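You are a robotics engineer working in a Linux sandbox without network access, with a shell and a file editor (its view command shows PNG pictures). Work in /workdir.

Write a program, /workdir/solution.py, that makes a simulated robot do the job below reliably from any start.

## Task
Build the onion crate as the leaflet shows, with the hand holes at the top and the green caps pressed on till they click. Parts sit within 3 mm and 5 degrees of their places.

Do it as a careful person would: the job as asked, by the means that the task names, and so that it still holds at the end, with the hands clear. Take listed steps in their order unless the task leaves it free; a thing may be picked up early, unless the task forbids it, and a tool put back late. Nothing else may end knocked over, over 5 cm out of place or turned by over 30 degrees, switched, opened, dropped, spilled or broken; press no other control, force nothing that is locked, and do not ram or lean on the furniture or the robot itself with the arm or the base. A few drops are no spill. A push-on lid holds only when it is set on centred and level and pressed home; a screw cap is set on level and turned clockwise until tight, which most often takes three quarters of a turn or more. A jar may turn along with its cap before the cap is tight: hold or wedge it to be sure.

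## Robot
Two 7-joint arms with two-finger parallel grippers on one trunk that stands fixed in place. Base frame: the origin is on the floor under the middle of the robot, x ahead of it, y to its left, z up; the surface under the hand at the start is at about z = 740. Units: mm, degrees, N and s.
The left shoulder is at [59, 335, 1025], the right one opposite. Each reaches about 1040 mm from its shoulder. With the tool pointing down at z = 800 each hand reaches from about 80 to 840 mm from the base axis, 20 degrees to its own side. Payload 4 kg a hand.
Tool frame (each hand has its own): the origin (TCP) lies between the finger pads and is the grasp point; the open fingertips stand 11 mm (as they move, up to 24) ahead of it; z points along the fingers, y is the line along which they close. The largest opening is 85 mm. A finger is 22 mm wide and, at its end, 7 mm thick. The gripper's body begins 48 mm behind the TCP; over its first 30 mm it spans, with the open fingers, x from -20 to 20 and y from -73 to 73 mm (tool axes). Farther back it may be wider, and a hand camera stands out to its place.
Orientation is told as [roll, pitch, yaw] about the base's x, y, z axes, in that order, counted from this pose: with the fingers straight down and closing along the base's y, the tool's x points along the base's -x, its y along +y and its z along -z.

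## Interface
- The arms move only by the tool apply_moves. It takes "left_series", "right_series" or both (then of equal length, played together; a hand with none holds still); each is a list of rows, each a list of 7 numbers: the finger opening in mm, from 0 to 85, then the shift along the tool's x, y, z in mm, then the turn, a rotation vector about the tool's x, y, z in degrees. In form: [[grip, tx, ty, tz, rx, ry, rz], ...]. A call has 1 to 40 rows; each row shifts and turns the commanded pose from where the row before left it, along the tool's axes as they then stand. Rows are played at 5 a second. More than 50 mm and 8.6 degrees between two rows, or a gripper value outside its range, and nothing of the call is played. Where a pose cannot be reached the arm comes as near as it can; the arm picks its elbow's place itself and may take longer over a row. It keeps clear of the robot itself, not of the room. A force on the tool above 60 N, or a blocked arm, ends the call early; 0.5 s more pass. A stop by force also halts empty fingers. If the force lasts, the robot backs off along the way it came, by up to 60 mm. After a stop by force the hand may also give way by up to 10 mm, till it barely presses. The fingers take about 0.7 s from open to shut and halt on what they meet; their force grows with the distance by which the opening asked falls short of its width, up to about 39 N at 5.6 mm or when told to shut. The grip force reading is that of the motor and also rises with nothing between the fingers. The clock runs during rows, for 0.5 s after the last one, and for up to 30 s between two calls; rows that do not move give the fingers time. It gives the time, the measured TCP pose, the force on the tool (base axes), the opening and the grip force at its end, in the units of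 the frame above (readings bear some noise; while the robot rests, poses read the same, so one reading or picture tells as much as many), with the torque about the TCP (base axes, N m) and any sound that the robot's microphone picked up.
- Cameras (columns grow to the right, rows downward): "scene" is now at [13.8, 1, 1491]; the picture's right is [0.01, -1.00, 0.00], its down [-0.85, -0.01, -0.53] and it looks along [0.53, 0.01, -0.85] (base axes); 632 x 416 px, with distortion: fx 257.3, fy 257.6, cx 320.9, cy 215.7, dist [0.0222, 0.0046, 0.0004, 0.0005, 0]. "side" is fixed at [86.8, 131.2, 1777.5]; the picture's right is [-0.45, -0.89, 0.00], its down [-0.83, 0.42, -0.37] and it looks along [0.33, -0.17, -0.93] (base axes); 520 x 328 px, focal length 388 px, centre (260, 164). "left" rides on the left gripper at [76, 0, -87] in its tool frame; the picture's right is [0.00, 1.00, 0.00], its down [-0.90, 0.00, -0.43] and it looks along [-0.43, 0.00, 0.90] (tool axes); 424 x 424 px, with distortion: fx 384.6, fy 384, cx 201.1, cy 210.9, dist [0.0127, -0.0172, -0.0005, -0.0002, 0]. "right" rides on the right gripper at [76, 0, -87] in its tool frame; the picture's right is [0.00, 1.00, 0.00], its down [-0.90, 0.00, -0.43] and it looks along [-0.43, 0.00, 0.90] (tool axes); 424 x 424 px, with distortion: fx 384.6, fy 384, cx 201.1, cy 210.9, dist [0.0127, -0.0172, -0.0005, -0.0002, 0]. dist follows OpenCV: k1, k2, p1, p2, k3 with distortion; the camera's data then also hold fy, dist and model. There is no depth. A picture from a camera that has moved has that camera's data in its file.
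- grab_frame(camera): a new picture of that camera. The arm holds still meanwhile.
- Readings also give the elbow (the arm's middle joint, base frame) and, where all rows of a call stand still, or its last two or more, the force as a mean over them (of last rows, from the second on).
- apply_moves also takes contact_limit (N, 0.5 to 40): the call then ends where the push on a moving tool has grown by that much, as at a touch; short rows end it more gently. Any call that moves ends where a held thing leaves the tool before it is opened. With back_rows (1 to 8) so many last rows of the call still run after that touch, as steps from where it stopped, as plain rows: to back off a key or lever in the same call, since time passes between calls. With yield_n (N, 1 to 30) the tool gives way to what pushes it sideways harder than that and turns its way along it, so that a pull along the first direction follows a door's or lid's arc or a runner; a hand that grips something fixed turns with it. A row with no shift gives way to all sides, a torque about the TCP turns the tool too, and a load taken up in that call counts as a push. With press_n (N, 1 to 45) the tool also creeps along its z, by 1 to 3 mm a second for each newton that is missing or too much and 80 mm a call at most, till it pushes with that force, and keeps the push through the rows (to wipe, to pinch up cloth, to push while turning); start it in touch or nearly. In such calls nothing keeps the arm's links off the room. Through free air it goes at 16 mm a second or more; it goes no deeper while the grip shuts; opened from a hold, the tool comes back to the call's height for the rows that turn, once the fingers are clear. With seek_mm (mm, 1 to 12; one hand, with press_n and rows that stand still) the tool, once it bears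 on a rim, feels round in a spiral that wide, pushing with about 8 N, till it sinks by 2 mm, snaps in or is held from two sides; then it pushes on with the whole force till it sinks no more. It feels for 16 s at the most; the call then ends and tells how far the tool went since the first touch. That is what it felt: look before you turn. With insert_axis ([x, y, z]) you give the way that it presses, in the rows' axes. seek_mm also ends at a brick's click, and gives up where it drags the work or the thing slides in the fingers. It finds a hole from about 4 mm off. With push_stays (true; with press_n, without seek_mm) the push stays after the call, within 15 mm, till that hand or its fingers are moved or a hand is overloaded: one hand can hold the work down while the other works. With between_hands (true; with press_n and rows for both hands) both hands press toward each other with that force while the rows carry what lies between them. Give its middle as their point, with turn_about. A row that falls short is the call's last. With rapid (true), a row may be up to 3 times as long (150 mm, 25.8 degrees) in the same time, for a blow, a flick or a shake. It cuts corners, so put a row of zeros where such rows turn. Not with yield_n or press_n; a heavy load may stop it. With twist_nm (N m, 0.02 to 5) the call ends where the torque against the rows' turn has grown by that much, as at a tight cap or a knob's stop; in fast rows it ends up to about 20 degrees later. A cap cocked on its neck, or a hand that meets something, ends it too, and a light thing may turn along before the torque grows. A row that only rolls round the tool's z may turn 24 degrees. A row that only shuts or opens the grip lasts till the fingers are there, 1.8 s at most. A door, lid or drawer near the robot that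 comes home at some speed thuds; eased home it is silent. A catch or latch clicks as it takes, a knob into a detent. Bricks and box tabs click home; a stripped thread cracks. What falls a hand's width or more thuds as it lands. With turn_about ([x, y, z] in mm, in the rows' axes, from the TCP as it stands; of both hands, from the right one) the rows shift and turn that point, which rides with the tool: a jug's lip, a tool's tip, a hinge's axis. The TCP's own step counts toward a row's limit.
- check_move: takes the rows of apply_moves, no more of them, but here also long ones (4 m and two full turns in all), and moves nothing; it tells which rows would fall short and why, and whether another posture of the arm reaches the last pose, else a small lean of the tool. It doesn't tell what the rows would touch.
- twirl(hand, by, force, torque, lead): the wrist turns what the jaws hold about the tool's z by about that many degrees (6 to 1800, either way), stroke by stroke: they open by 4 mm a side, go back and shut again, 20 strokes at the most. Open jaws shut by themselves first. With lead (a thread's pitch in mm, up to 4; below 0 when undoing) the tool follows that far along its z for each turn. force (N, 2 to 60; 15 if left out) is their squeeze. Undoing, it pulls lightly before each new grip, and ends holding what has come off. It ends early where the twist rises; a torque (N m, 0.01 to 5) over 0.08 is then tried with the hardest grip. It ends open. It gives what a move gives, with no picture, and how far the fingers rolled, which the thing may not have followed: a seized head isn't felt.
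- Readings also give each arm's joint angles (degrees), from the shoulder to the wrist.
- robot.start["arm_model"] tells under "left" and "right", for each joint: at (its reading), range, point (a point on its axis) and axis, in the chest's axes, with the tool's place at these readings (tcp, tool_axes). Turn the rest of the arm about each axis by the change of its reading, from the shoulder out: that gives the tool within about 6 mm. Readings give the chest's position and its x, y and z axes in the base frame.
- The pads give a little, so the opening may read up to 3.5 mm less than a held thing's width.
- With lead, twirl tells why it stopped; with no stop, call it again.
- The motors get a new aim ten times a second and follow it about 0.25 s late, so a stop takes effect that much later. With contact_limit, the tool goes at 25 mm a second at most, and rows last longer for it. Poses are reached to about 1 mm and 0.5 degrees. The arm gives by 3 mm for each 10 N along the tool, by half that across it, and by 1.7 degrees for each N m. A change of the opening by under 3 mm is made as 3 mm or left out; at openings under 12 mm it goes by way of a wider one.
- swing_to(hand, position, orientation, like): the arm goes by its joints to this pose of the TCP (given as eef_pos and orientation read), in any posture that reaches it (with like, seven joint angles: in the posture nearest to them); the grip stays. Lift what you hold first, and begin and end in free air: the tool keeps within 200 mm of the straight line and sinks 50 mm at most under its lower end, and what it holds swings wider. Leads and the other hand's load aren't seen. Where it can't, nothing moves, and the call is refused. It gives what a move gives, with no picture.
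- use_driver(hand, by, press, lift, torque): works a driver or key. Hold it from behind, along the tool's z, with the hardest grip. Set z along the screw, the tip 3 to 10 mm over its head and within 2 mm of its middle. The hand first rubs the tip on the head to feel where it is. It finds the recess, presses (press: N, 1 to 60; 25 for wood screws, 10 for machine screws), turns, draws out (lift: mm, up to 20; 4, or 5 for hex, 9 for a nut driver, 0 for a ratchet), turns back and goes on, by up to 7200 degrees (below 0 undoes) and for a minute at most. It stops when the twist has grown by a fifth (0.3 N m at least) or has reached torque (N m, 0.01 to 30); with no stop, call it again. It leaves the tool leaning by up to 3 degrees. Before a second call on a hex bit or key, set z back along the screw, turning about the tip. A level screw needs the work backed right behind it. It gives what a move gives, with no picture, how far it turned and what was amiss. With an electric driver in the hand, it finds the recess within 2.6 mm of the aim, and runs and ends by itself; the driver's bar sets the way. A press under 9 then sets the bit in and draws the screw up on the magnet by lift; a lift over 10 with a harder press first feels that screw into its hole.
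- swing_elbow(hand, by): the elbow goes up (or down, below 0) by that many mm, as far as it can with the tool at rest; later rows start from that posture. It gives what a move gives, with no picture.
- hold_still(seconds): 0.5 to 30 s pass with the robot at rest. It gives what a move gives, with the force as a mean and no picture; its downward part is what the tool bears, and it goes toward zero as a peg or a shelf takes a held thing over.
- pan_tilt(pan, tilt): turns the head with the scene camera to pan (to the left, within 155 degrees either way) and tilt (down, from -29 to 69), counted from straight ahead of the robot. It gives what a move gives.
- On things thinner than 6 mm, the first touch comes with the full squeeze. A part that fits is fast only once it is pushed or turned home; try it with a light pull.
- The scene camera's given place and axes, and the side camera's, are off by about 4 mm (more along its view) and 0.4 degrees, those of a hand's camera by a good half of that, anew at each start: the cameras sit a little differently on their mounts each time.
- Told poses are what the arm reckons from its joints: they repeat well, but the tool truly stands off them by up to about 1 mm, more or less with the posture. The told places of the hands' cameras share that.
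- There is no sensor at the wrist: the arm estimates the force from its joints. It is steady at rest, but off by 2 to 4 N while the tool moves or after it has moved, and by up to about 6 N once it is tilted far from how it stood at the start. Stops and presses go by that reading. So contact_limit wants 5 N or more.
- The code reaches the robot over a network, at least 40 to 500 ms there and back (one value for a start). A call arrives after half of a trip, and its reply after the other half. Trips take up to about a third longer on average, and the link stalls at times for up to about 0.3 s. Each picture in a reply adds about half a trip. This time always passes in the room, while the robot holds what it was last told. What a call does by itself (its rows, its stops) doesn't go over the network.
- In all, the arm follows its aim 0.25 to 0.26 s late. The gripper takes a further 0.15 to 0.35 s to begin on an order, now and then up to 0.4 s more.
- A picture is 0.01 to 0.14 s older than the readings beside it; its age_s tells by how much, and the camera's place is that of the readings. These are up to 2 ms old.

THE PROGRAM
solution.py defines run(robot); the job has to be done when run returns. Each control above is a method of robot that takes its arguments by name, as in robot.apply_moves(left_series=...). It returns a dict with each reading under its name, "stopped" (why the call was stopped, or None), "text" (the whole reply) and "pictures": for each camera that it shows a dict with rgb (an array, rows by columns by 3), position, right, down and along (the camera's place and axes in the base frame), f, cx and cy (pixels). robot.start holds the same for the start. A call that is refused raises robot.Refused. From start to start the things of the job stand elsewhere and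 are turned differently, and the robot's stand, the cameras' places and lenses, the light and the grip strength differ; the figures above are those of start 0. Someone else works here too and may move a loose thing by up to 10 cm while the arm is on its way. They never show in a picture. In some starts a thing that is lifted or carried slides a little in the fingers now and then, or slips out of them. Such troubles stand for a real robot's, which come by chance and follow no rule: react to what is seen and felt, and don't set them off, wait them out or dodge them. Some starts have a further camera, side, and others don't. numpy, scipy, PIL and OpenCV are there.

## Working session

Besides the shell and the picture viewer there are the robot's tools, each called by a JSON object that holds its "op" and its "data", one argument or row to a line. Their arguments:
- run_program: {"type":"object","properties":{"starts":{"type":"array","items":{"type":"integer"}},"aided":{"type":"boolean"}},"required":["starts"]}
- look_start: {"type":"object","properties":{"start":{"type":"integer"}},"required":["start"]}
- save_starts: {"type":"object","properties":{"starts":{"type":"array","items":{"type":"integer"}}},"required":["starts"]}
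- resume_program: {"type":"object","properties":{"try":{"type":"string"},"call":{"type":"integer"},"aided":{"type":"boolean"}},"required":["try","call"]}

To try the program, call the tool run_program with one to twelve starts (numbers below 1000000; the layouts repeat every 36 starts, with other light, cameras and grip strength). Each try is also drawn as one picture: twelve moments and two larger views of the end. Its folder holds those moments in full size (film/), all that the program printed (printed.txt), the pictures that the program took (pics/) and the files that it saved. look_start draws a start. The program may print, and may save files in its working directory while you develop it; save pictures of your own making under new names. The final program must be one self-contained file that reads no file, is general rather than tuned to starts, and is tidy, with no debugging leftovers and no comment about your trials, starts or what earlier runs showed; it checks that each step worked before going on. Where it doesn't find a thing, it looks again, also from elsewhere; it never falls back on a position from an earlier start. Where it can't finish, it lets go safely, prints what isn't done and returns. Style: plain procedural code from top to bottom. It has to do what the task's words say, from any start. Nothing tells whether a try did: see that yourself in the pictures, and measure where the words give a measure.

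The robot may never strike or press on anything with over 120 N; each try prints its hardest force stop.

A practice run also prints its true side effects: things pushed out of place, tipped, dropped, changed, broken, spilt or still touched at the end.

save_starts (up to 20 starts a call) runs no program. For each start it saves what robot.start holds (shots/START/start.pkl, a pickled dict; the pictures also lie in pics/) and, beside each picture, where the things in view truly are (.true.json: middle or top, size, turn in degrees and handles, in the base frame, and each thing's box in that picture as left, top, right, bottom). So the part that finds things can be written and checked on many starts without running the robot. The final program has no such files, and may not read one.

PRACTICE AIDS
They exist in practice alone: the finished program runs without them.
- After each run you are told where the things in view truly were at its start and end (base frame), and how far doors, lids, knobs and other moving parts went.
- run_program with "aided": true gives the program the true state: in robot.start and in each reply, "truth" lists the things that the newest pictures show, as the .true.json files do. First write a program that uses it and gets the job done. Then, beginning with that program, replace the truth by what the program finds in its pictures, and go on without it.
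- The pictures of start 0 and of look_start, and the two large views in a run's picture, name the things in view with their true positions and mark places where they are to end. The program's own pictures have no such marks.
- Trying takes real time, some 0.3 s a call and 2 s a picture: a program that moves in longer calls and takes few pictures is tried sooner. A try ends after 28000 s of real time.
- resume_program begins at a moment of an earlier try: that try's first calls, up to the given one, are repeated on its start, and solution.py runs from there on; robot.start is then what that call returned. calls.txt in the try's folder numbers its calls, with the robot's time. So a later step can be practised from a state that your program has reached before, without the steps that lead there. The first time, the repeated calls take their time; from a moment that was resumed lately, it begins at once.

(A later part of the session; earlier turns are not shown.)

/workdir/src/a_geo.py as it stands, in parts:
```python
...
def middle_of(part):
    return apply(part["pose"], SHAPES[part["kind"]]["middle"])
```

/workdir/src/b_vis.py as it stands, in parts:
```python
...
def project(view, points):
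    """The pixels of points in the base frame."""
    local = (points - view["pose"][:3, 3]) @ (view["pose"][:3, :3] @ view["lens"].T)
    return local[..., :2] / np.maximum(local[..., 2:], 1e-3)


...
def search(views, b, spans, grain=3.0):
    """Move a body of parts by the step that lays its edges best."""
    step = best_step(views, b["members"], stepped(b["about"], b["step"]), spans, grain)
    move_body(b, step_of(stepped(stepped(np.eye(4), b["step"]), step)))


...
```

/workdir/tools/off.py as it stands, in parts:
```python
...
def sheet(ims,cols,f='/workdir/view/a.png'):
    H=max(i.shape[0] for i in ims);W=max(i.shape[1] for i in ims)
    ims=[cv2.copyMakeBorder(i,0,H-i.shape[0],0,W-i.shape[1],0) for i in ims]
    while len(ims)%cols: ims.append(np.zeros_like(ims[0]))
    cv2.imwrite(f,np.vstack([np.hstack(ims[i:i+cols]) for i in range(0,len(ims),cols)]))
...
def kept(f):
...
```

```bash
cd /workdir; awk '$1>1085 && $1<1125' runs/020_start31/log.txt | cut -c1-230; awk '$1>800 && $1<831' runs/020_start21/log.txt | cut -c1-230; ls runs/020_start31/ | grep -i cap | tr '\n' ' '; echo; ls runs/020_start21/ | grep -i cap | tr '\n' ' '
```

```text
1089.5   crate [-0.19  1.38  0.49] 0.79 3 30 [0.64 0.88 0.43]
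1089.5   held [ 1.04  0.32 -0.68 -0.   -0.    0.  ] f 0.76 44 (array([-196.25, -193.04, -166.83]), -38.0, 0)
1089.5   off [-3.46  0.88 28.03 -0.23  0.05 -0.9 ] 3.57
1094.9   crate [0.02 0.12 0.04] 0.81 3 34 [0.72 0.95 0.39]
1094.9   held [ 0.67 -0.17 -0.59  0.    0.   -0.  ] f 0.81 41 (array([-195.17, -195.48, -138.49]), -38.0, 0)
1094.9   off [-1.01  0.28 -0.31  0.12 -0.26  0.04] 1.09
1099.2   crate [-0.4  -0.27 -0.05] 0.78 3 35 [0.3  0.67 0.41]
1099.2   held [-0.06  0.    0.07 -0.    0.    0.  ] f 0.81 40 (array([-194.66, -196.3 , -139.05]), -38.0, 0)
1099.2   off [-0.04 -0.52  0.25 -0.18  0.05  0.09] 0.52
1103.0   push 18.22 8 stopped [ 1.1 -0.5 -7.9] [0.0, -0.3, 1.0]
1103.0 down short 7.65
1105.4   push 12.99 16 - [ 1.   1.8 -4.2] [-0.7, 1.0, 8.8]
1105.4 down short 3.45
1108.8   push 22.4 28 - [ 0.1  3.3 -9.2] [-2.9, 0.6, 26.5]
1111.9    resync right [ 0.13  2.85 -7.84 -0.91  0.28  0.35]
1116.2   push 30.4 38 stopped [ 1.6  6.1 -0.4] [-0.7, -0.2, 1.2]
1118.8    resync right [ 4.76  2.42  0.63 -0.62  0.2  -0.09]
1124.1   crate [ 0.21 -0.45 -0.05] 0.75 3 36 [0.66 0.26 0.3 ]
1124.1 placed [ -0.89  -3.06 -13.86   0.     0.    -0.  ] 0.74 3.19 -13.86  (array([-197.42, -196.9 , -109.64]), -38.0, 0)
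 801.5    view right 225 2 16
 806.2    view right 315 3 74
 806.2    green [  7.5 -10.   -7.5] 3.2
 806.2    hole 0.21 [-0.61  0.79 -0.09]
 806.2 cap [ 384.22 -374.03  752.01] tilt 0.0 [-0.  0.  1.] 0.83
 806.2 WAY right cap 0.48 room (2.7, 4) grasp [ 1.37  2.36 30.99] [ -0. -10.] rolls 18 -11
 818.7 take cap [-0.26 -0.61 -0.   -0.   -0.    0.  ] found 0.77 30 lag [0.38 1.12 0.9 ] (array([ 63.04, 228.64,   6.99]), 179.0, 0)
 825.0 gripped True 24.1 [2.6, 2.5, 2.5]
 830.2   crate [ 1.53 -0.97 -0.29] 0.79 3 192 [ 1.74 -0.48  0.38]
 830.2   held [-0.7  -0.19 -0.27 -0.    0.   -0.  ] f 0.58 30 (array([  68.09, -207.4 , -173.21]), 179.0, 0)
 830.2   off [ 3.79  1.81 34.41  0.24  0.47 -0.1 ] 4.27
k080_cap.pkl k081_take_cap.pkl k082_held_cap.pkl k083_held_cap.pkl k084_placed_cap.pkl k085_cap.pkl k086_take_cap.pkl k087_held_cap.pkl k088_held_cap.pkl k089_placed_cap.pkl k090_cap.pkl k091_take_cap.pkl k092_held_cap.pkl k093_held_cap.pkl k094_held_cap.pkl k095_placed_cap.pkl k096_placed_cap.pkl k097_placed_cap.pkl k099_cap.pkl k100_take_cap.pkl k101_held_cap.pkl k102_held_cap.pkl k103_placed_cap.pkl k104_cap.pkl k105_take_cap.pkl k106_cap.pkl k107_take_cap.pkl k108_cap.pkl k109_take_cap.pkl k110_cap.pkl k111_take_cap.pkl k112_held_cap.pkl k113_held_cap.pkl k114_placed_cap.pkl 
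k083_cap.pkl k084_take_cap.pkl k085_held_cap.pkl k086_held_cap.pkl k087_held_cap.pkl k088_placed_cap.pkl k089_placed_cap.pkl k091_cap.pkl k092_take_cap.pkl k093_held_cap.pkl k094_held_cap.pkl k095_placed_cap.pkl k096_cap.pkl k097_take_cap.pkl k098_held_cap.pkl k099_held_cap.pkl k100_held_cap.pkl k101_placed_cap.pkl k102_cap.pkl k103_take_cap.pkl k104_held_cap.pkl k105_held_cap.pkl k106_held_cap.pkl k107_placed_cap.pkl k108_cap.pkl k109_take_cap.pkl k110_held_cap.pkl k111_held_cap.pkl k112_held_cap.pkl k113_placed_cap.pkl k114_placed_cap.pkl 
```

```bash
cd /workdir; cat tools/show.py tools/capcrops.py; awk '$1>1050 && $1<1090' runs/020_start31/log.txt | cut -c1-230
```

```text
# show.py cols scale files... : overlays of kept views
exec(open('/workdir/tools/off.py').read())
ims=[]
for f in sys.argv[3:]:
    for v in kept(f):
        im=overlay(v,[p for p in v['parts'] if p['kind']!='leaflet'],float(sys.argv[2])); cv2.putText(im,f.split('/')[-1][:-4]+' '+v['camera'],(3,14),0,0.5,(0,255,255),1); ims.append(im)
sheet(ims,int(sys.argv[1]))
exec(open('/workdir/tools/off.py').read())
def cap_of(views):
    c=[p for p in views[0]['parts'] if p['kind']=='cap' and not p.get('placed')]
    return min(c,key=lambda p:sum(norm(project(v,middle_of(p))-v['centre']) for v in views))
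if __name__=='__main__':
  ims=[]
  for f in sys.argv[1:]:
    vs=kept(f); cap=cap_of(vs)
    for v in vs:
        u=project(v,middle_of(cap)); im=cv2.getRectSubPix((v['image'][:,:,::-1]**0.7*255).astype(np.uint8),(56,56),tuple(map(float,u)))
        im=cv2.resize(im[::-1,::-1],None,fx=3.5,fy=3.5,interpolation=cv2.INTER_CUBIC); cv2.putText(im,f.split('/')[-2][2:]+f.split('/')[-1][:4],(3,12),0,0.4,(0,255,255),1); ims.append(im)
  sheet(ims,9)
1050.3    view right 135 1 -37
1055.6    view right 225 1 18
1060.8    view right 315 1 77
1060.8    green [-2.5  0.   0. ] 3.28
1060.8    hole 0.19 [ 0.92 -0.32 -0.24]
1060.8 cap [ 434.07 -343.65  758.83] tilt 0.0 [0. 0. 1.] 0.87
1060.8 WAY right cap 0.37 room (3.0, 2) grasp [ 2.36 -1.37 28.99] [ -0. -10.] rolls -39 65
1075.7 take cap [-0.03 -0.79 -0.    0.    0.    0.  ] found 0.93 28 lag [ 1.45 -0.35  4.25] (array([13.96, 49.44,  0.17]), -38.0, 0)
1082.6 gripped True 23.6 [1.7, -0.6, 1.1]
1089.5   crate [-0.19  1.38  0.49] 0.79 3 30 [0.64 0.88 0.43]
1089.5   held [ 1.04  0.32 -0.68 -0.   -0.    0.  ] f 0.76 44 (array([-196.25, -193.04, -166.83]), -38.0, 0)
1089.5   off [-3.46  0.88 28.03 -0.23  0.05 -0.9 ] 3.57
```

```bash
cd /workdir; cat > tools/crops.py <<'E'
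# crops.py kind half scale cols files... : crops round the held (unplaced, highest) part of a kind
exec(open('/workdir/tools/off.py').read())
kind,half,sc,cols=sys.argv[1],int(sys.argv[2]),float(sys.argv[3]),int(sys.argv[4]); ims=[]
for f in sys.argv[5:]:
    vs=kept(f); c=[p for p in vs[0]['parts'] if p['kind']==kind and not p.get('placed')]
    part=min(c,key=lambda p:sum(norm(project(v,middle_of(p))-212) for v in vs[:1]))
    for v in vs:
        u=project(v,middle_of(part)); h=half if v is not vs[0] or len(vs)>2 else 2*half
        im=cv2.getRectSubPix((v['image'][:,:,::-1].clip(0,1)**0.7*255).astype(np.uint8),(2*h,2*h),tuple(map(float,u)))
        im=cv2.resize(im[::-1,::-1],(int(2*half*sc),)*2,interpolation=cv2.INTER_CUBIC); cv2.putText(im,f.split('/')[-2][2:]+f.split('/')[-1][:9]+v['camera'][0],(3,12),0,0.4,(0,255,255),1); ims.append(im)
sheet(ims,cols)
E
python3 tools/crops.py cap 40 3.6 6 runs/020_start31/k09[2-7]*.pkl runs/020_start21/k08[5-9]*.pkl runs/020_start21/k094*.pkl
```

```text
(no output)
```

View /workdir/view/a.png

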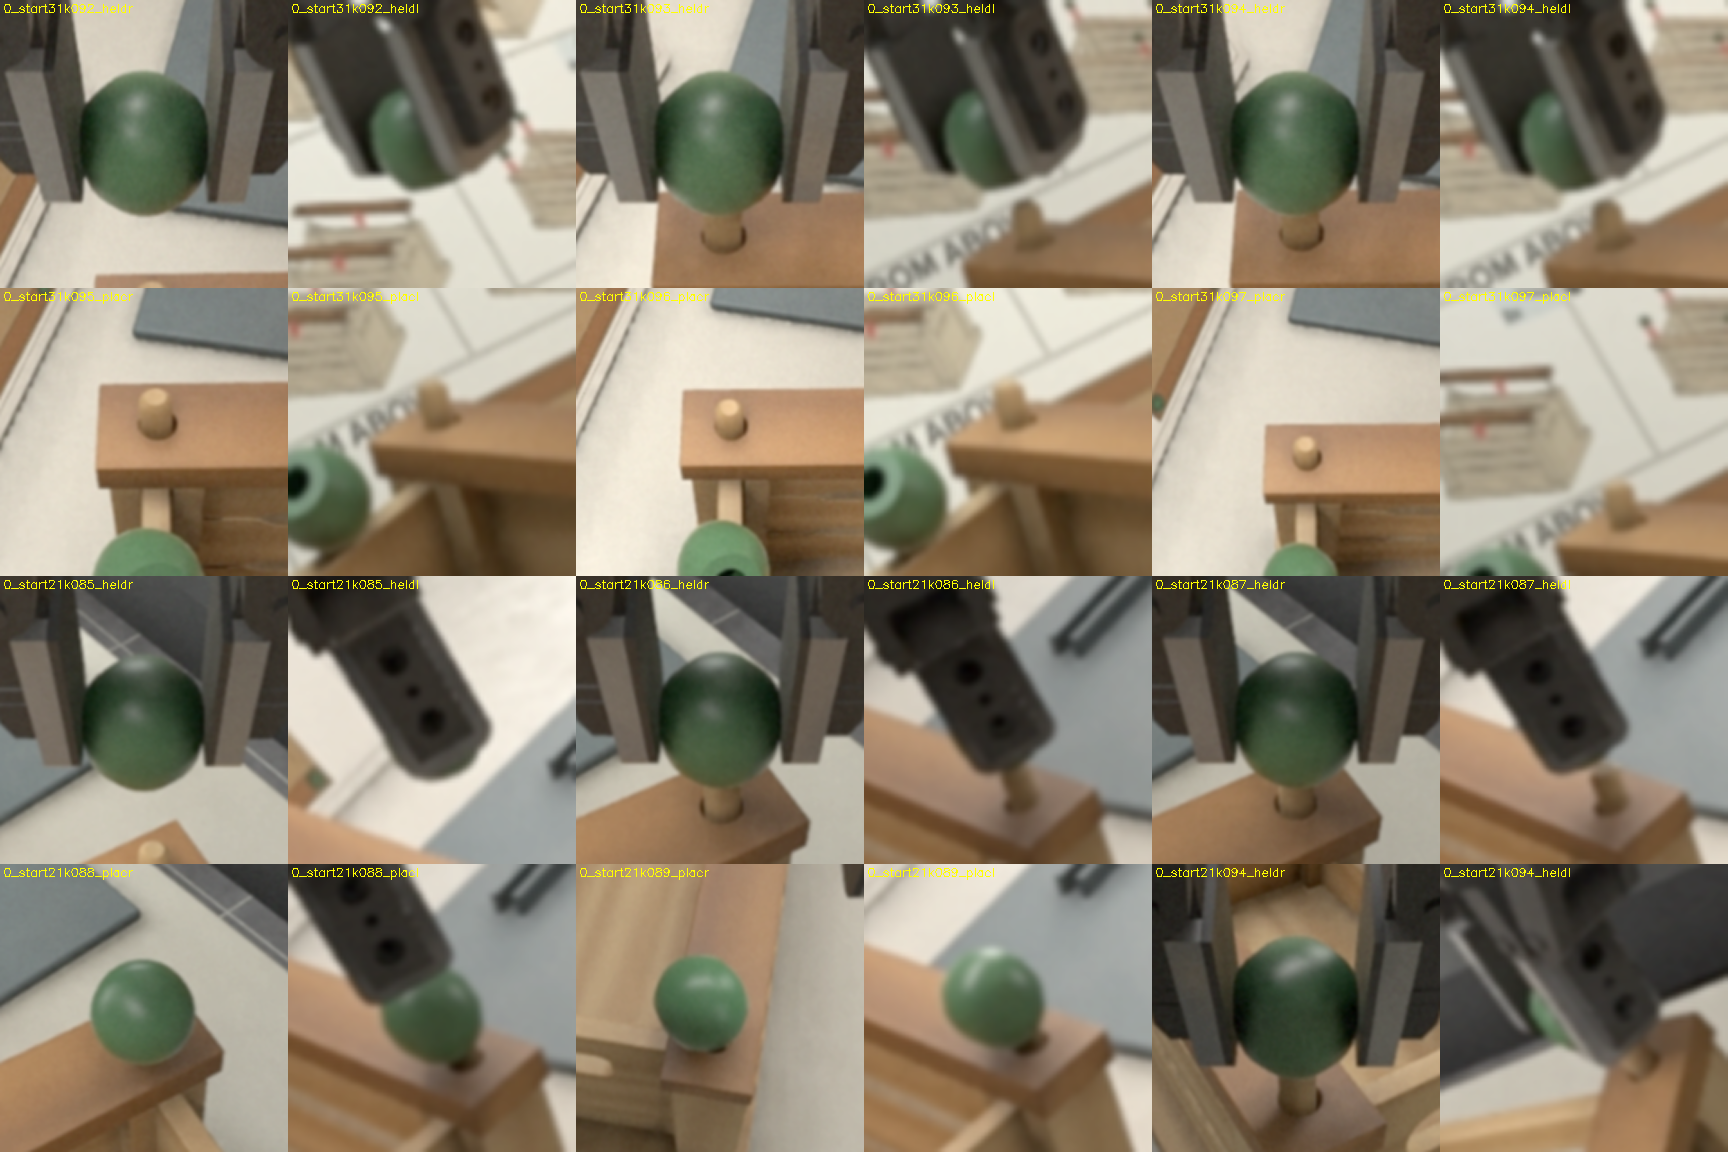

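```bash
cd /workdir; for f in runs/01[4-9]*/log.txt runs/020*/log.txt; do python3 - $f <<'E'
import sys,re
L=open(sys.argv[1]).read().split('\n'); on=False; o=''
for l in L:
    if 'take cap' in l: 
        if o: print(o)
        on=True; o=sys.argv[1][5:16]+' '+l[:6]
    elif re.search(r'take (post|slat|rail|end)',l): on=False
    elif on and '  held' in l:
        v=[float(x) for x in re.search(r'\[(.*?)\]',l).group(1).split()][:3]; f=re.search(r' f (\S+)',l).group(1); o+=' h(%.1f,%.1f %s)'%(v[0],v[2],f)
    elif on and 'down short' in l: o+=' S'+l.split()[-1]
    elif on and 'placed' in l: o+=' P'+('snap' if 'snap' in l else '-')
if o: print(o)
E
done
```

```text
014_start0/ 1073.8 h(1.5,-1.7 0.59) h(0.5,-0.4 0.78) S-1.15 Psnap
014_start0/ 1134.5 h(1.6,-1.6 0.75) h(0.4,-0.7 0.82) h(0.0,0.1 0.84) S-0.97 Psnap
014_start0/ 1232.4
014_start0/ 1290.9
014_start0/ 1343.8 h(2.4,-3.4 0.63) h(0.2,-0.3 0.63) S5.94 h(-0.1,0.0 0.73) Psnap
014_start0/ 1411.1 h(0.7,0.2 0.66) h(0.1,0.2 0.88) S1.52 Psnap
014_start10  820.6 h(0.2,-0.3 0.96) h(-0.3,0.4 0.82) S1.31 P- Psnap
014_start10  901.8 h(0.2,-0.1 0.94) h(0.5,-0.5 0.96) h(0.0,-0.0 0.96) S0.64 Psnap
014_start10  968.5 h(0.1,0.3 0.8) h(-0.2,0.2 0.86) S1.5 Psnap
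014_start2/  823.7 h(0.8,-0.6 0.93) h(-0.5,0.6 0.93) S0.78 P- Psnap
014_start2/  927.5 h(0.8,-1.0 0.77) h(0.2,-0.2 0.76) S0.35 Psnap
014_start2/  994.2 h(0.6,-0.6 0.79) h(-0.0,-0.4 0.83) S0.43 P- Psnap
014_start2/ 1078.7 h(-0.1,-0.3 0.63) h(0.2,0.1 0.67) h(0.2,-0.1 0.66) S1.29 Psnap
014_start3/  930.5 h(-2.0,1.5 0.63) h(2.7,-3.7 0.9) h(0.2,-0.2 0.9) S-0.5 Psnap
014_start3/  995.0 h(0.5,-1.6 0.76) h(-0.3,0.0 0.82) S0.11 P- Psnap
014_start3/ 1083.9 h(-0.0,-1.1 0.88) h(0.4,-0.3 0.8) h(0.2,-0.1 0.74) S-0.92 Psnap
014_start3/ 1182.4
014_start3/ 1239.0
014_start3/ 1292.9
014_start3/ 1363.5
014_start3/ 1446.3
014_start3/ 1508.9
014_start3/ 1582.7
014_start3/ 1626.5
014_start5/  831.5
014_start5/  873.2 h(0.7,-0.7 0.81) h(-0.4,0.0 0.75) S9.34 h(0.2,-0.1 0.78) h(1.3,-1.0 0.82) h(0.1,-0.1 0.8) S-0.88 Psnap
014_start5/  959.6 h(1.4,-1.1 0.89) h(0.6,-0.7 1.0) h(0.1,-0.1 0.93) S8.07 h(1.1,0.4 0.86) P- Psnap
014_start5/ 1039.9 h(1.3,0.3 0.87) h(0.5,-0.4 0.73) S-0.54 P- Psnap
014_start5/ 1143.0 h(3.0,-1.0 0.66) h(0.1,0.1 0.81) S9.38 h(-0.0,0.2 0.72)
014_start5/ 1243.9
014_start5/ 1312.3
014_start8/  866.4 h(2.2,-2.8 0.89) h(-0.7,0.7 0.89) S-0.7 Psnap
014_start8/  916.2 h(0.1,-0.2 0.91) h(1.1,-0.9 0.89) h(0.1,-0.1 0.93) S-1.01 Psnap
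014_start8/  972.5 h(0.1,-0.3 0.62) h(2.0,-1.6 0.85) h(0.0,-0.0 0.88) S-1.48 Psnap
014_start8/ 1058.7 h(0.6,-0.6 0.72) h(0.2,0.0 0.75) S0.5 Psnap
014_start9/  996.5 h(-0.2,-0.4 0.69) h(-0.4,0.2 0.6) h(0.2,-0.2 0.67) S0.06 P- Psnap
014_start9/ 1092.3 h(-0.1,-0.2 0.65) h(-0.6,0.1 0.6) h(0.3,-0.2 0.61) S0.32 P- Psnap
014_start9/ 1177.0 h(-0.4,-0.5 0.79) h(0.1,0.9 0.66) S0.94 Psnap
014_start9/ 1240.4
014_start9/ 1305.2 h(0.6,-1.4 0.9) h(0.0,-0.2 0.82) h(0.1,-0.1 0.82) S-1.67 P- Psnap
018_start0/ 1188.6 h(-1.1,1.9 0.67) h(2.3,-1.7 0.82) h(0.7,-0.6 0.83) S-1.23 Psnap
018_start0/ 1264.0 h(0.2,0.5 0.78) h(0.1,-0.1 0.79) S0.18 Psnap
018_start0/ 1337.8 h(0.4,0.2 0.54) h(-0.8,1.2 0.65) h(-0.1,-0.0 0.64) S1.52 Psnap
018_start0/ 1414.1 h(0.9,-0.1 0.76) h(-0.6,0.6 0.96) h(-0.1,0.3 0.96)
018_start0/ 1521.6 h(0.7,-0.2 0.68) h(-0.5,0.5 0.87) S-0.16 Psnap
018_start7/ 1646.2
018_start7/ 1727.1 h(0.8,-0.5 0.77) h(-0.1,0.1 0.88) S-0.51 Psnap
018_start7/ 1787.5
018_start7/ 1830.1
018_start7/ 1885.6 h(0.6,-0.8 0.78) h(-0.4,0.2 0.71) S0.52 P- Psnap
018_start7/ 1988.1 h(-0.3,-1.0 0.74) h(-0.7,0.1 0.83) h(-0.1,0.1 0.81) S0.56 P- Psnap
020_start16  885.3 h(-1.7,0.8 0.71) h(2.1,-2.4 0.79) h(-0.1,0.1 0.82) S-0.3 P- Psnap
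020_start16  970.7 h(-0.6,0.8 0.76) h(-0.2,0.2 0.82) h(0.1,-0.1 0.86) S-0.62 Psnap
020_start16 1037.6 h(-0.6,2.9 0.62) h(0.3,-0.8 0.53) S1.25 P- Psnap
020_start16 1127.5 h(-0.3,0.4 0.86) h(-0.0,0.0 0.87) S-0.11 P- Psnap
020_start21  818.7 h(-0.7,-0.3 0.58) h(2.5,-3.4 0.87) h(0.2,-0.3 0.96) S6.79 S1.89 P- P-
020_start21  938.6 h(0.1,0.3 0.91) h(0.4,-0.5 0.87) S-0.4 Psnap
020_start21 1009.6 h(1.3,-0.8 0.93) h(-0.7,0.8 0.83) h(0.0,-0.0 0.79) S8.37 S-0.43 Psnap
020_start21 1091.4 h(-1.1,0.5 0.65) h(0.4,-0.2 0.69) h(-0.1,0.1 0.7) S0.5 Psnap
020_start21 1169.7 h(-0.9,1.2 0.76) h(1.2,-3.0 0.7) h(0.0,-0.0 0.72) S9.91 S-1.19 P- Psnap
020_start31  926.2 h(0.2,0.2 0.83) h(0.1,-0.2 0.75) S0.34 Psnap
020_start31  999.7 h(-0.9,0.5 0.8) h(-0.3,0.1 0.55) S0.82 Psnap
020_start31 1075.7 h(1.0,-0.7 0.76) h(0.7,-0.6 0.81) h(-0.1,0.1 0.81) S7.65 S3.45 P- P- P-
020_start31 1240.6 h(0.1,-0.5 0.77) h(-0.2,0.4 0.87) S0.37 Psnap
020_start31 1310.0
020_start31 1359.7
020_start31 1408.0
020_start31 1460.7 h(-0.1,-0.1 0.78) h(-0.4,0.6 0.84) S0.92 Psnap
020_start35 1163.7 h(-0.6,-1.9 0.71) h(0.2,-0.2 0.68) h(-0.1,0.2 0.67) S0.99 P- Psnap
020_start35 1267.4 h(-0.0,-0.7 0.93) h(-0.2,0.3 0.89) S-0.77 P- Psnap
020_start35 1361.7
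020_start35 1427.2
020_start35 1471.5
020_start35 1521.1 h(0.6,0.2 0.75) h(0.1,-0.5 0.83) S0.07 Psnap
020_start35 1755.2
020_start35 1809.9
020_start35 1865.9 h(0.5,-1.6 0.92) h(0.6,-1.4 0.93) S-1.73 Psnap
```

```bash
cd /workdir; grep -n "grab_frame" -A3 src_v1/*.py src_v2/*.py tools/base.py | head -40; ls runs/020_start21/pics | head; cat runs/020_start21/pics/$(ls runs/020_start21/pics | grep json | sed -n 20p) | head -c 900
```

```text
src_v1/d_move.py:228:    reply = job["robot"].grab_frame(camera=camera)
src_v1/d_move.py-229-    job["truth"] = reply.get("truth", [])  #DEV
src_v1/d_move.py-230-    picture = reply["pictures"][camera]
src_v1/d_move.py-231-    view = make_view(camera, picture, job[camera]["correction"] if camera in OTHER else np.eye(4), job["things"], [])
--
src_v2/d_move.py:228:    reply = job["robot"].grab_frame(camera=camera)
src_v2/d_move.py-229-    job["truth"] = reply.get("truth", [])  #DEV
src_v2/d_move.py-230-    picture = reply["pictures"][camera]
src_v2/d_move.py-231-    view = make_view(camera, picture, job[camera]["correction"] if camera in OTHER else np.eye(4), job["things"], [])
--
tools/base.py:33:    r=robot.grab_frame(camera=cam)
tools/base.py-34-    p=r['pictures'][cam]
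tools/base.py-35-    p['read']={k:v for k,v in S['r'].items() if k not in('pictures','text')}; p['name']=cam
tools/base.py-36-    pickle.dump(p,open(name+'.pkl','wb'))
000_left.json
000_left.png
000_right.json
000_right.png
000_scene.json
000_scene.png
000_side.json
000_side.png
006_scene.json
006_scene.png
{"position": [300.2, 72.2, 950.2], "right": [0.1677, 0.9858, -0.0035], "down": [0.8914, -0.1501, 0.4277], "along": [0.4211, -0.0749, -0.9039], "f": 384.6, "cx": 201.1, "cy": 210.9, "fy": 384.0, "dist": [0.0127, -0.0172, -0.0005, -0.0002, 0], "model": "radial", "age_s": 0.133}
```

```bash
cd /workdir; for f in runs/018*/log.txt runs/020*/log.txt; do awk -v f=$f '/take cap/{on=1} /take (post|slat|rail|end)/{on=0} on && /placed/{print substr(f,6,11), $0}' $f | sed 's/(array.*//' | cut -c1-130; done; for f in runs/020_start16/log.txt; do awk '$1>885 && $1<935' $f | cut -c1-150; done
```

```text
018_start0/ 1223.8 placed [ 0.32 -0.19  0.52  0.    0.   -0.  ] 0.78 0.37 0.52 snap 
018_start0/ 1296.3 placed [-0.27 -0.04 -0.91  0.   -0.   -0.  ] 0.8 0.27 -0.91 snap 
018_start0/ 1375.6 placed [ 0.17  0.09  0.63 -0.    0.    0.  ] 0.87 0.19 0.63 snap 
018_start0/ 1555.0 placed [-0.33 -0.01  0.41  0.    0.    0.  ] 0.91 0.33 0.41 snap 
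018_start7/ 1755.9 placed [-0.8  -0.92 -0.93 -0.    0.    0.  ] 0.7 1.22 -0.93 snap 
018_start7/ 1923.4 placed [-0.44  0.43  1.41 -0.   -0.    0.  ] 0.96 0.61 1.41  
018_start7/ 1944.4 placed [-0.56  0.25 -0.09 -0.   -0.   -0.  ] 0.78 0.61 -0.09 snap 
018_start7/ 2027.8 placed [-0.33 -0.25  0.41  0.   -0.   -0.  ] 0.77 0.41 0.41  
018_start7/ 2049.9 placed [-0.44  0.26 -1.22 -0.   -0.   -0.  ] 0.78 0.51 -1.22 snap 
020_start16  920.0 placed [ 0.24  0.14  1.04 -0.   -0.   -0.  ] 0.91 0.28 1.04  
020_start16  936.2 placed [-0.26 -0.05 -0.04 -0.   -0.   -0.  ] 0.88 0.26 -0.04 snap 
020_start16 1003.6 placed [-0.17 -0.2  -0.87  0.   -0.    0.  ] 0.91 0.27 -0.87 snap 
020_start16 1069.5 placed [-0.44 -0.75  0.04  0.   -0.    0.  ] 0.81 0.87 0.04  
020_start16 1091.4 placed [-1.34 -0.37  1.58  0.   -0.    0.  ] 0.82 1.39 1.58 snap 
020_start16 1161.1 placed [-0.22  0.38  0.36  0.    0.    0.  ] 0.85 0.44 0.36  
020_start16 1178.5 placed [-0.61  0.21 -0.34 -0.   -0.    0.  ] 0.77 0.64 -0.34 snap 
020_start21  859.8 placed [ 1.53  3.19  6.71 -0.    0.   -0.  ] 0.83 3.54 6.71  
020_start21  879.6 placed [ 3.76  0.36 -1.61  0.    0.   -0.  ] 0.32 3.77 -1.61  
020_start21  969.0 placed [ 0.46 -0.3   0.9   0.    0.   -0.  ] 0.81 0.55 0.9 snap 
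020_start21 1045.4 placed [ 0.1  -0.35  1.22  0.    0.   -0.  ] 0.76 0.36 1.22 snap 
020_start21 1124.8 placed [-0.94  0.03 -0.85  0.   -0.   -0.  ] 0.78 0.94 -0.85 snap 
020_start21 1206.6 placed [-0.6  -0.52  0.83  0.    0.   -0.  ] 0.78 0.79 0.83  
020_start21 1226.9 placed [-0.21 -0.41  0.47  0.   -0.   -0.  ] 0.72 0.46 0.47 snap 
020_start31  957.6 placed [-0.65  0.4  -1.1  -0.   -0.    0.  ] 0.86 0.76 -1.1 snap 
020_start31 1033.3 placed [-0.76 -0.13  0.29 -0.   -0.   -0.  ] 0.78 0.77 0.29 snap 
020_start31 1124.1 placed [ -0.89  -3.06 -13.86   0.     0.    -0.  ] 0.74 3.19 -13.86  
020_start31 1131.4 placed [ -0.97  -3.11 -13.89   0.     0.    -0.  ] 0.66 3.26 -13.89  
020_start31 1138.8 placed [ 1.01 -3.6  14.25  0.   -0.   -0.  ] 0.47 3.74 14.25  
020_start31 1276.6 placed [ 0.06 -0.24  0.52  0.    0.    0.  ] 0.77 0.25 0.52 snap 
020_start31 1492.6 placed [-0.1  -0.57 -0.22  0.   -0.    0.  ] 0.92 0.57 -0.22 snap 
020_start35 1204.5 placed [ 0.14 -0.71  1.37  0.   -0.   -0.  ] 0.76 0.73 1.37  
020_start35 1228.0 placed [-1.14 -0.08 -0.16  0.   -0.   -0.  ] 0.75 1.14 -0.16 snap 
020_start35 1303.3 placed [ 0.05 -0.18 -0.04  0.   -0.    0.  ] 0.8 0.19 -0.04  
020_start35 1324.7 placed [ 1.14  0.09 -1.58  0.    0.   -0.  ] 0.8 1.14 -1.58 snap 
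020_start35 1552.0 placed [ 0.35  1.12 -0.66 -0.    0.    0.  ] 0.73 1.18 -0.66 snap 
020_start35 1902.4 placed [-0.64 -0.   -1.29  0.    0.   -0.  ] 0.68 0.64 -1.29 snap 
 885.3 take cap [ 0.11 -0.91 -0.   -0.    0.    0.  ] found 0.71 40 lag [-1.98 -0.14 -2.82] (array([ 49.32, 259.56,   8.39]), 146.0, 0)
 891.3 gripped True 23.2 [1.6, -1.1, 0.7]
 897.0   crate [ 0.37  0.56 -0.01] 0.74 3 169 [0.35 0.74 0.61]
 897.0   held [-1.7   0.14  0.85  0.   -0.   -0.  ] f 0.71 30 (array([  34.93,  -85.69, -174.68]), 146.0, 0)
 897.0   off [ 0.58  2.29 35.88  0.3  -0.27 -0.15] 2.36
 901.5   crate [0.   0.25 0.02] 0.74 3 168 [0.37 1.13 0.6 ]
 901.5   held [ 2.11 -0.05 -2.36 -0.   -0.    0.  ] f 0.79 28 (array([  39.22,  -86.49, -136.57]), 146.0, 0)
 901.5   off [ 0.24 -2.36 -2.23  0.18  0.2  -0.16] 2.42
 904.9   crate [-0.1   0.31 -0.04] 0.76 3 169 [0.25 1.46 0.61]
 904.9   held [-0.12  0.02  0.13 -0.   -0.   -0.  ] f 0.82 28 (array([  36.55,  -86.61, -139.1 ]), 146.0, 0)
 904.9   off [ 0.06 -0.07  0.3  -0.27 -0.36 -0.06] 0.09
 908.0   push 18.27 8 stopped [  0.5  -0.5 -15.9] [1.2, -0.6, 2.5]
 908.0 down short -0.3
 910.8   push 22.4 28 stopped [ 0.9  0.1 -3.6] [-0.3, -1.0, 3.4]
 914.5   push 30.4 38 stopped [ 1.  -0.2 -1. ] [1.5, 0.1, 4.0]
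 920.0   crate [-0.04  0.24 -0.06] 0.71 3 169 [0.18 1.69 0.66]
 920.0 placed [ 0.24  0.14  1.04 -0.   -0.   -0.  ] 0.91 0.28 1.04  (array([  36.3 ,  -86.44, -124.54]), 146.0, 0)
 927.9   push 50 7 stopped [  0.3   0.1 -19.7] [2.3, 0.8, 1.0]
 930.9    NEW heard snap
 930.9   push 32.0 40 stopped [ 3.1  1.2 -1.2] [1.9, 1.0, 2.3]
```

```bash
cd /workdir; grep -E "INJECTED|SETBACK|FOUND|PASS|DRAG|pressing|push|CHECKPOINT|mat " runs/020_start25/log.txt | cut -c1-220; ls runs/020_start25 | grep lost
```

```text
  10.9 left mat [319.23 324.87 748.     0.     0.     0.82] 0.86
  10.9 right mat [ 414.8  -257.04  748.      0.      0.      0.35] 0.83
  57.9 CHECKPOINT call 30 post 4 cpu 8.34
  75.7 INJECTED drop of post [420.6, -167.4, 1020.6] on board [189.03 -86.45 262.6 ] thud
  79.9 SETBACK the post slipped from the fingers
 119.2 FOUND post [ 466.43 -215.29  764.3 ] on board [295.13 -54.94   6.32  16.68 -90.33 -34.44] (array([-0.43, -0.71,  0.7 ]), 173.0, 90)
 151.5 FOUND end board [ 496.04 -259.24  798.64] on board [287.6  -25.52  -9.89  -7.84   0.35  -5.  ] (array([-0.04, -0.76,  0.36]), -90.0, 8)
 187.1 INJECTED drop of post [421.4, -186.3, 1020.2] on board [209.   -86.52 262.2 ] thud
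 191.5 SETBACK the post slipped from the fingers
 254.2 FOUND post [ 448.94 -277.79  770.41] on board [249.13 -71.13  20.8   60.32  86.34  57.75] (array([ 0.06, -0.21, -0.41]), 13.0, 99)
 254.2 FOUND post [ 467.33 -213.25  760.05] on board [294.09 -44.97   1.9   68.13 -70.86 -71.23] (array([-0.33, -0.75, -0.05]), -178.0, 90)
 254.2 DRAG right post [  -0. -120.    0.] 0 82 (np.float64(180.0), array([  0., -15.]))
 283.9   push 50 7 stopped [ -0.2   0.2 -20.1] [-0.2, 0.8, 3.1]
 285.2    pressing [-1.0, 0.7, 6.9]
 294.7 SETBACK a post had to be drawn into the open
 320.6 FOUND post [ 444.64 -273.49  759.68] on board [243.68 -68.75   1.37 124.96  -0.4  125.6 ] (array([ 0.36, -0.51,  0.32]), 3.0, 90)
 320.6 DRAG right post [ 0. 60.  0.] 0 82 (np.float64(180.0), array([  0., -15.]))
 342.9   push 50 7 stopped [  0.   -0.1 -21.7] [1.2, -1.1, 2.6]
 344.1    pressing [0.5, -1.5, 5.8]
 351.4 SETBACK a post had to be drawn into the open
 377.4 FOUND post [ 467.36 -213.97  759.81] on board [294.96 -45.22   1.36  67.94 -70.49 -71.12] (array([-0.36, -1.03,  0.19]), -177.0, 90)
 377.4 DRAG right post [ 0. 60.  0.] 0 82 (np.float64(180.0), array([  0., -15.]))
 402.3   push 50 7 stopped [  0.3  -0.2 -21. ] [1.4, 0.2, 3.2]
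 403.6    pressing [0.7, -0.1, 6.6]
 410.9 SETBACK a post had to be drawn into the open
k006_lost_post.pkl
k007_lost_end_board.pkl
k010_lost_post.pkl
k011_lost_post.pkl
k013_lost_post.pkl
k015_lost_post.pkl
```

```bash
cd /workdir; python3 tools/show.py 4 1.0 runs/020_start25/k011_lost_post.pkl runs/020_start25/k015_lost_post.pkl
```

```text
(no output)
```

View /workdir/view/a.png

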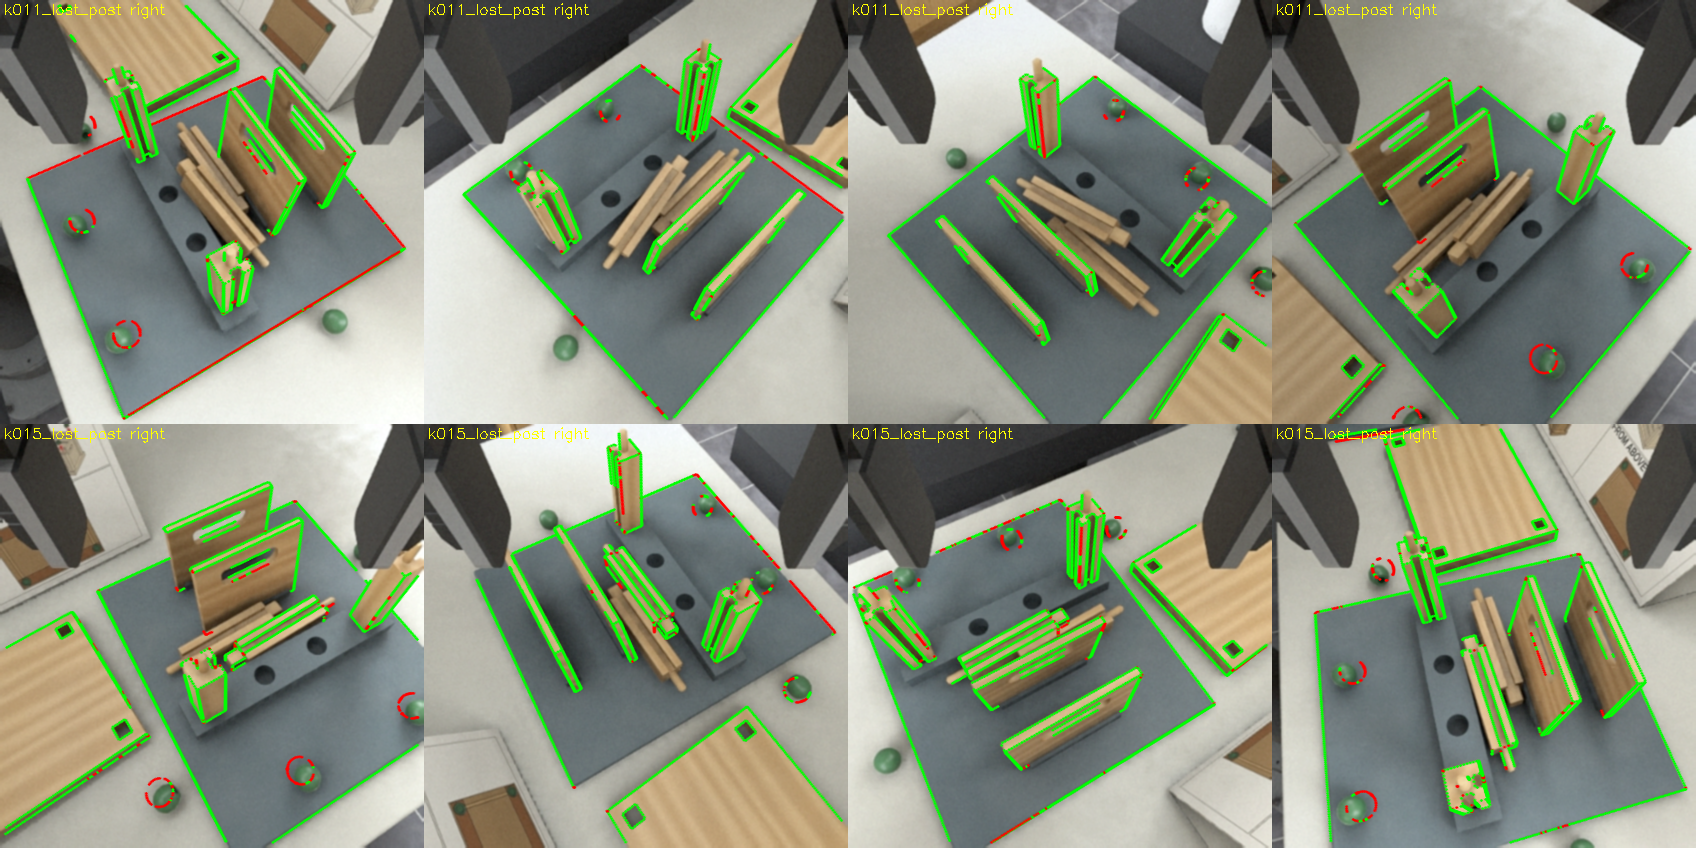

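```bash
cd /workdir; for f in runs/0*/log.txt; do grep -n -B3 -A1 "left the tool" $f | grep -v -E "NEW heard" | awk -v f=$f '{print substr(f,6,11), $0}' | cut -c1-190 > /tmp/o.txt; python3 - <<'E'
t=open('/tmp/o.txt').read()
for blk in t.split(' --\n'):
    if blk.strip() and 'INJECTED' not in blk: print(blk); print()
E
done; grep -h "NEW" runs/0*/log.txt | sed 's/^ *[0-9.]* *//' | cut -c1-60 | sed 's/[0-9]\+/N/g' | sort | uniq -c | sort -rn | head
```

```text
014_start1/ 104- 328.3 take end board [-0.87  0.13  0.    0.04 -0.01 -0.2 ] found 0.93 204 lag [ 0.82  0.75 -0.37] (array([0.27, 1.08, 0.  ]), -93.0, 0)
014_start1/ 105- 334.2 gripped True 6.7 [-0.7, 1.6, 1.8]
014_start1/ 107: 343.8    STOP stopped in row 36 (right hand): the held thing left the tool; the commanded pose is now the measured one
014_start1/ 108- 343.8 SETBACK the end board slipped from the fingers


014_start4/ 88- 253.5   held [-0.05 -0.07  0.32  0.18  0.33 -0.09] f 0.92 358 (array([ 0.63,  1.35, -0.95]), 177.0, 0)
014_start4/ 89- 253.5 then 1.01 14.72
014_start4/ 91: 259.8    STOP stopped in row 7 (right hand): the held thing left the tool; the commanded pose is now the measured one
014_start4/ 92- 259.8 SETBACK the post slipped from the fingers


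014_start5/ 382-1162.5   held [-0.01  0.07  0.21  0.   -0.    0.  ] f 0.72 41 (array([-130.39,  -14.72,   -8.66]), -133.0, 0)
014_start5/ 383-1162.5 then 2.32 9.16
014_start5/ 385:1168.4    STOP stopped in row 13 (right hand): the held thing left the tool; the commanded pose is now the measured one
014_start5/ 386-1168.4 SETBACK the cap slipped from the fingers


018_start7/ 112- 325.2 take post [0.35 0.38 0.   0.03 0.   0.29] found 0.94 101 lag [-2.49  0.88 -0.47] (array([-1.33,  1.9 , -0.15]), -90.0, 0)
018_start7/ 113- 331.8 gripped True 24.0 [-1.9, 0.2, 0.8]
018_start7/ 115: 336.4    STOP stopped in row 12 (right hand): the held thing left the tool; the commanded pose is now the measured one
018_start7/ 116- 336.4 SETBACK the post slipped from the fingers


020_start35 291- 842.6 take slat [-0.19  1.22 -0.01  0.    0.   -0.05] found 0.94 181 lag [ 0.64 -0.61  0.47] (array([ 0.32,  0.44, -0.  ]), -89.0, 0)
020_start35 292- 849.0 gripped True 6.9 [1.2, -1.9, 2.9]
020_start35 294: 853.1    STOP stopped in row 10 (left hand): the held thing left the tool; the commanded pose is now the measured one
020_start35 295- 853.1 SETBACK the slat slipped from the fingers
020_start35

020_start35 463-1361.7 take cap [-0.48  0.89 -0.    0.    0.   -0.  ] found 0.92 36 lag [ 0.13 -1.15 -0.49] (array([74.68, 98.96,  0.87]), -22.0, 0)
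020_start35 464-1368.4 gripped True 23.7 [-0.1, -0.9, 2.1]
020_start35 466:1372.2    STOP stopped in row 9 (right hand): the held thing left the tool; the commanded pose is now the measured one
020_start35 467-1372.2 SETBACK the cap slipped from the fingers


     52 NEW heard snap
     15 NEW right hand out of reach, approached as far as the arm ca
     12 NEW heard thud
     11 NEW stopped in row N (right hand) the force on the tool chan
     10 NEW left hand out of reach, approached as far as the arm can
      8 NEW stopped in row N (left hand) the force on the tool chang
      4 NEW stopped in row N (left hand) the force on the tool chan
```

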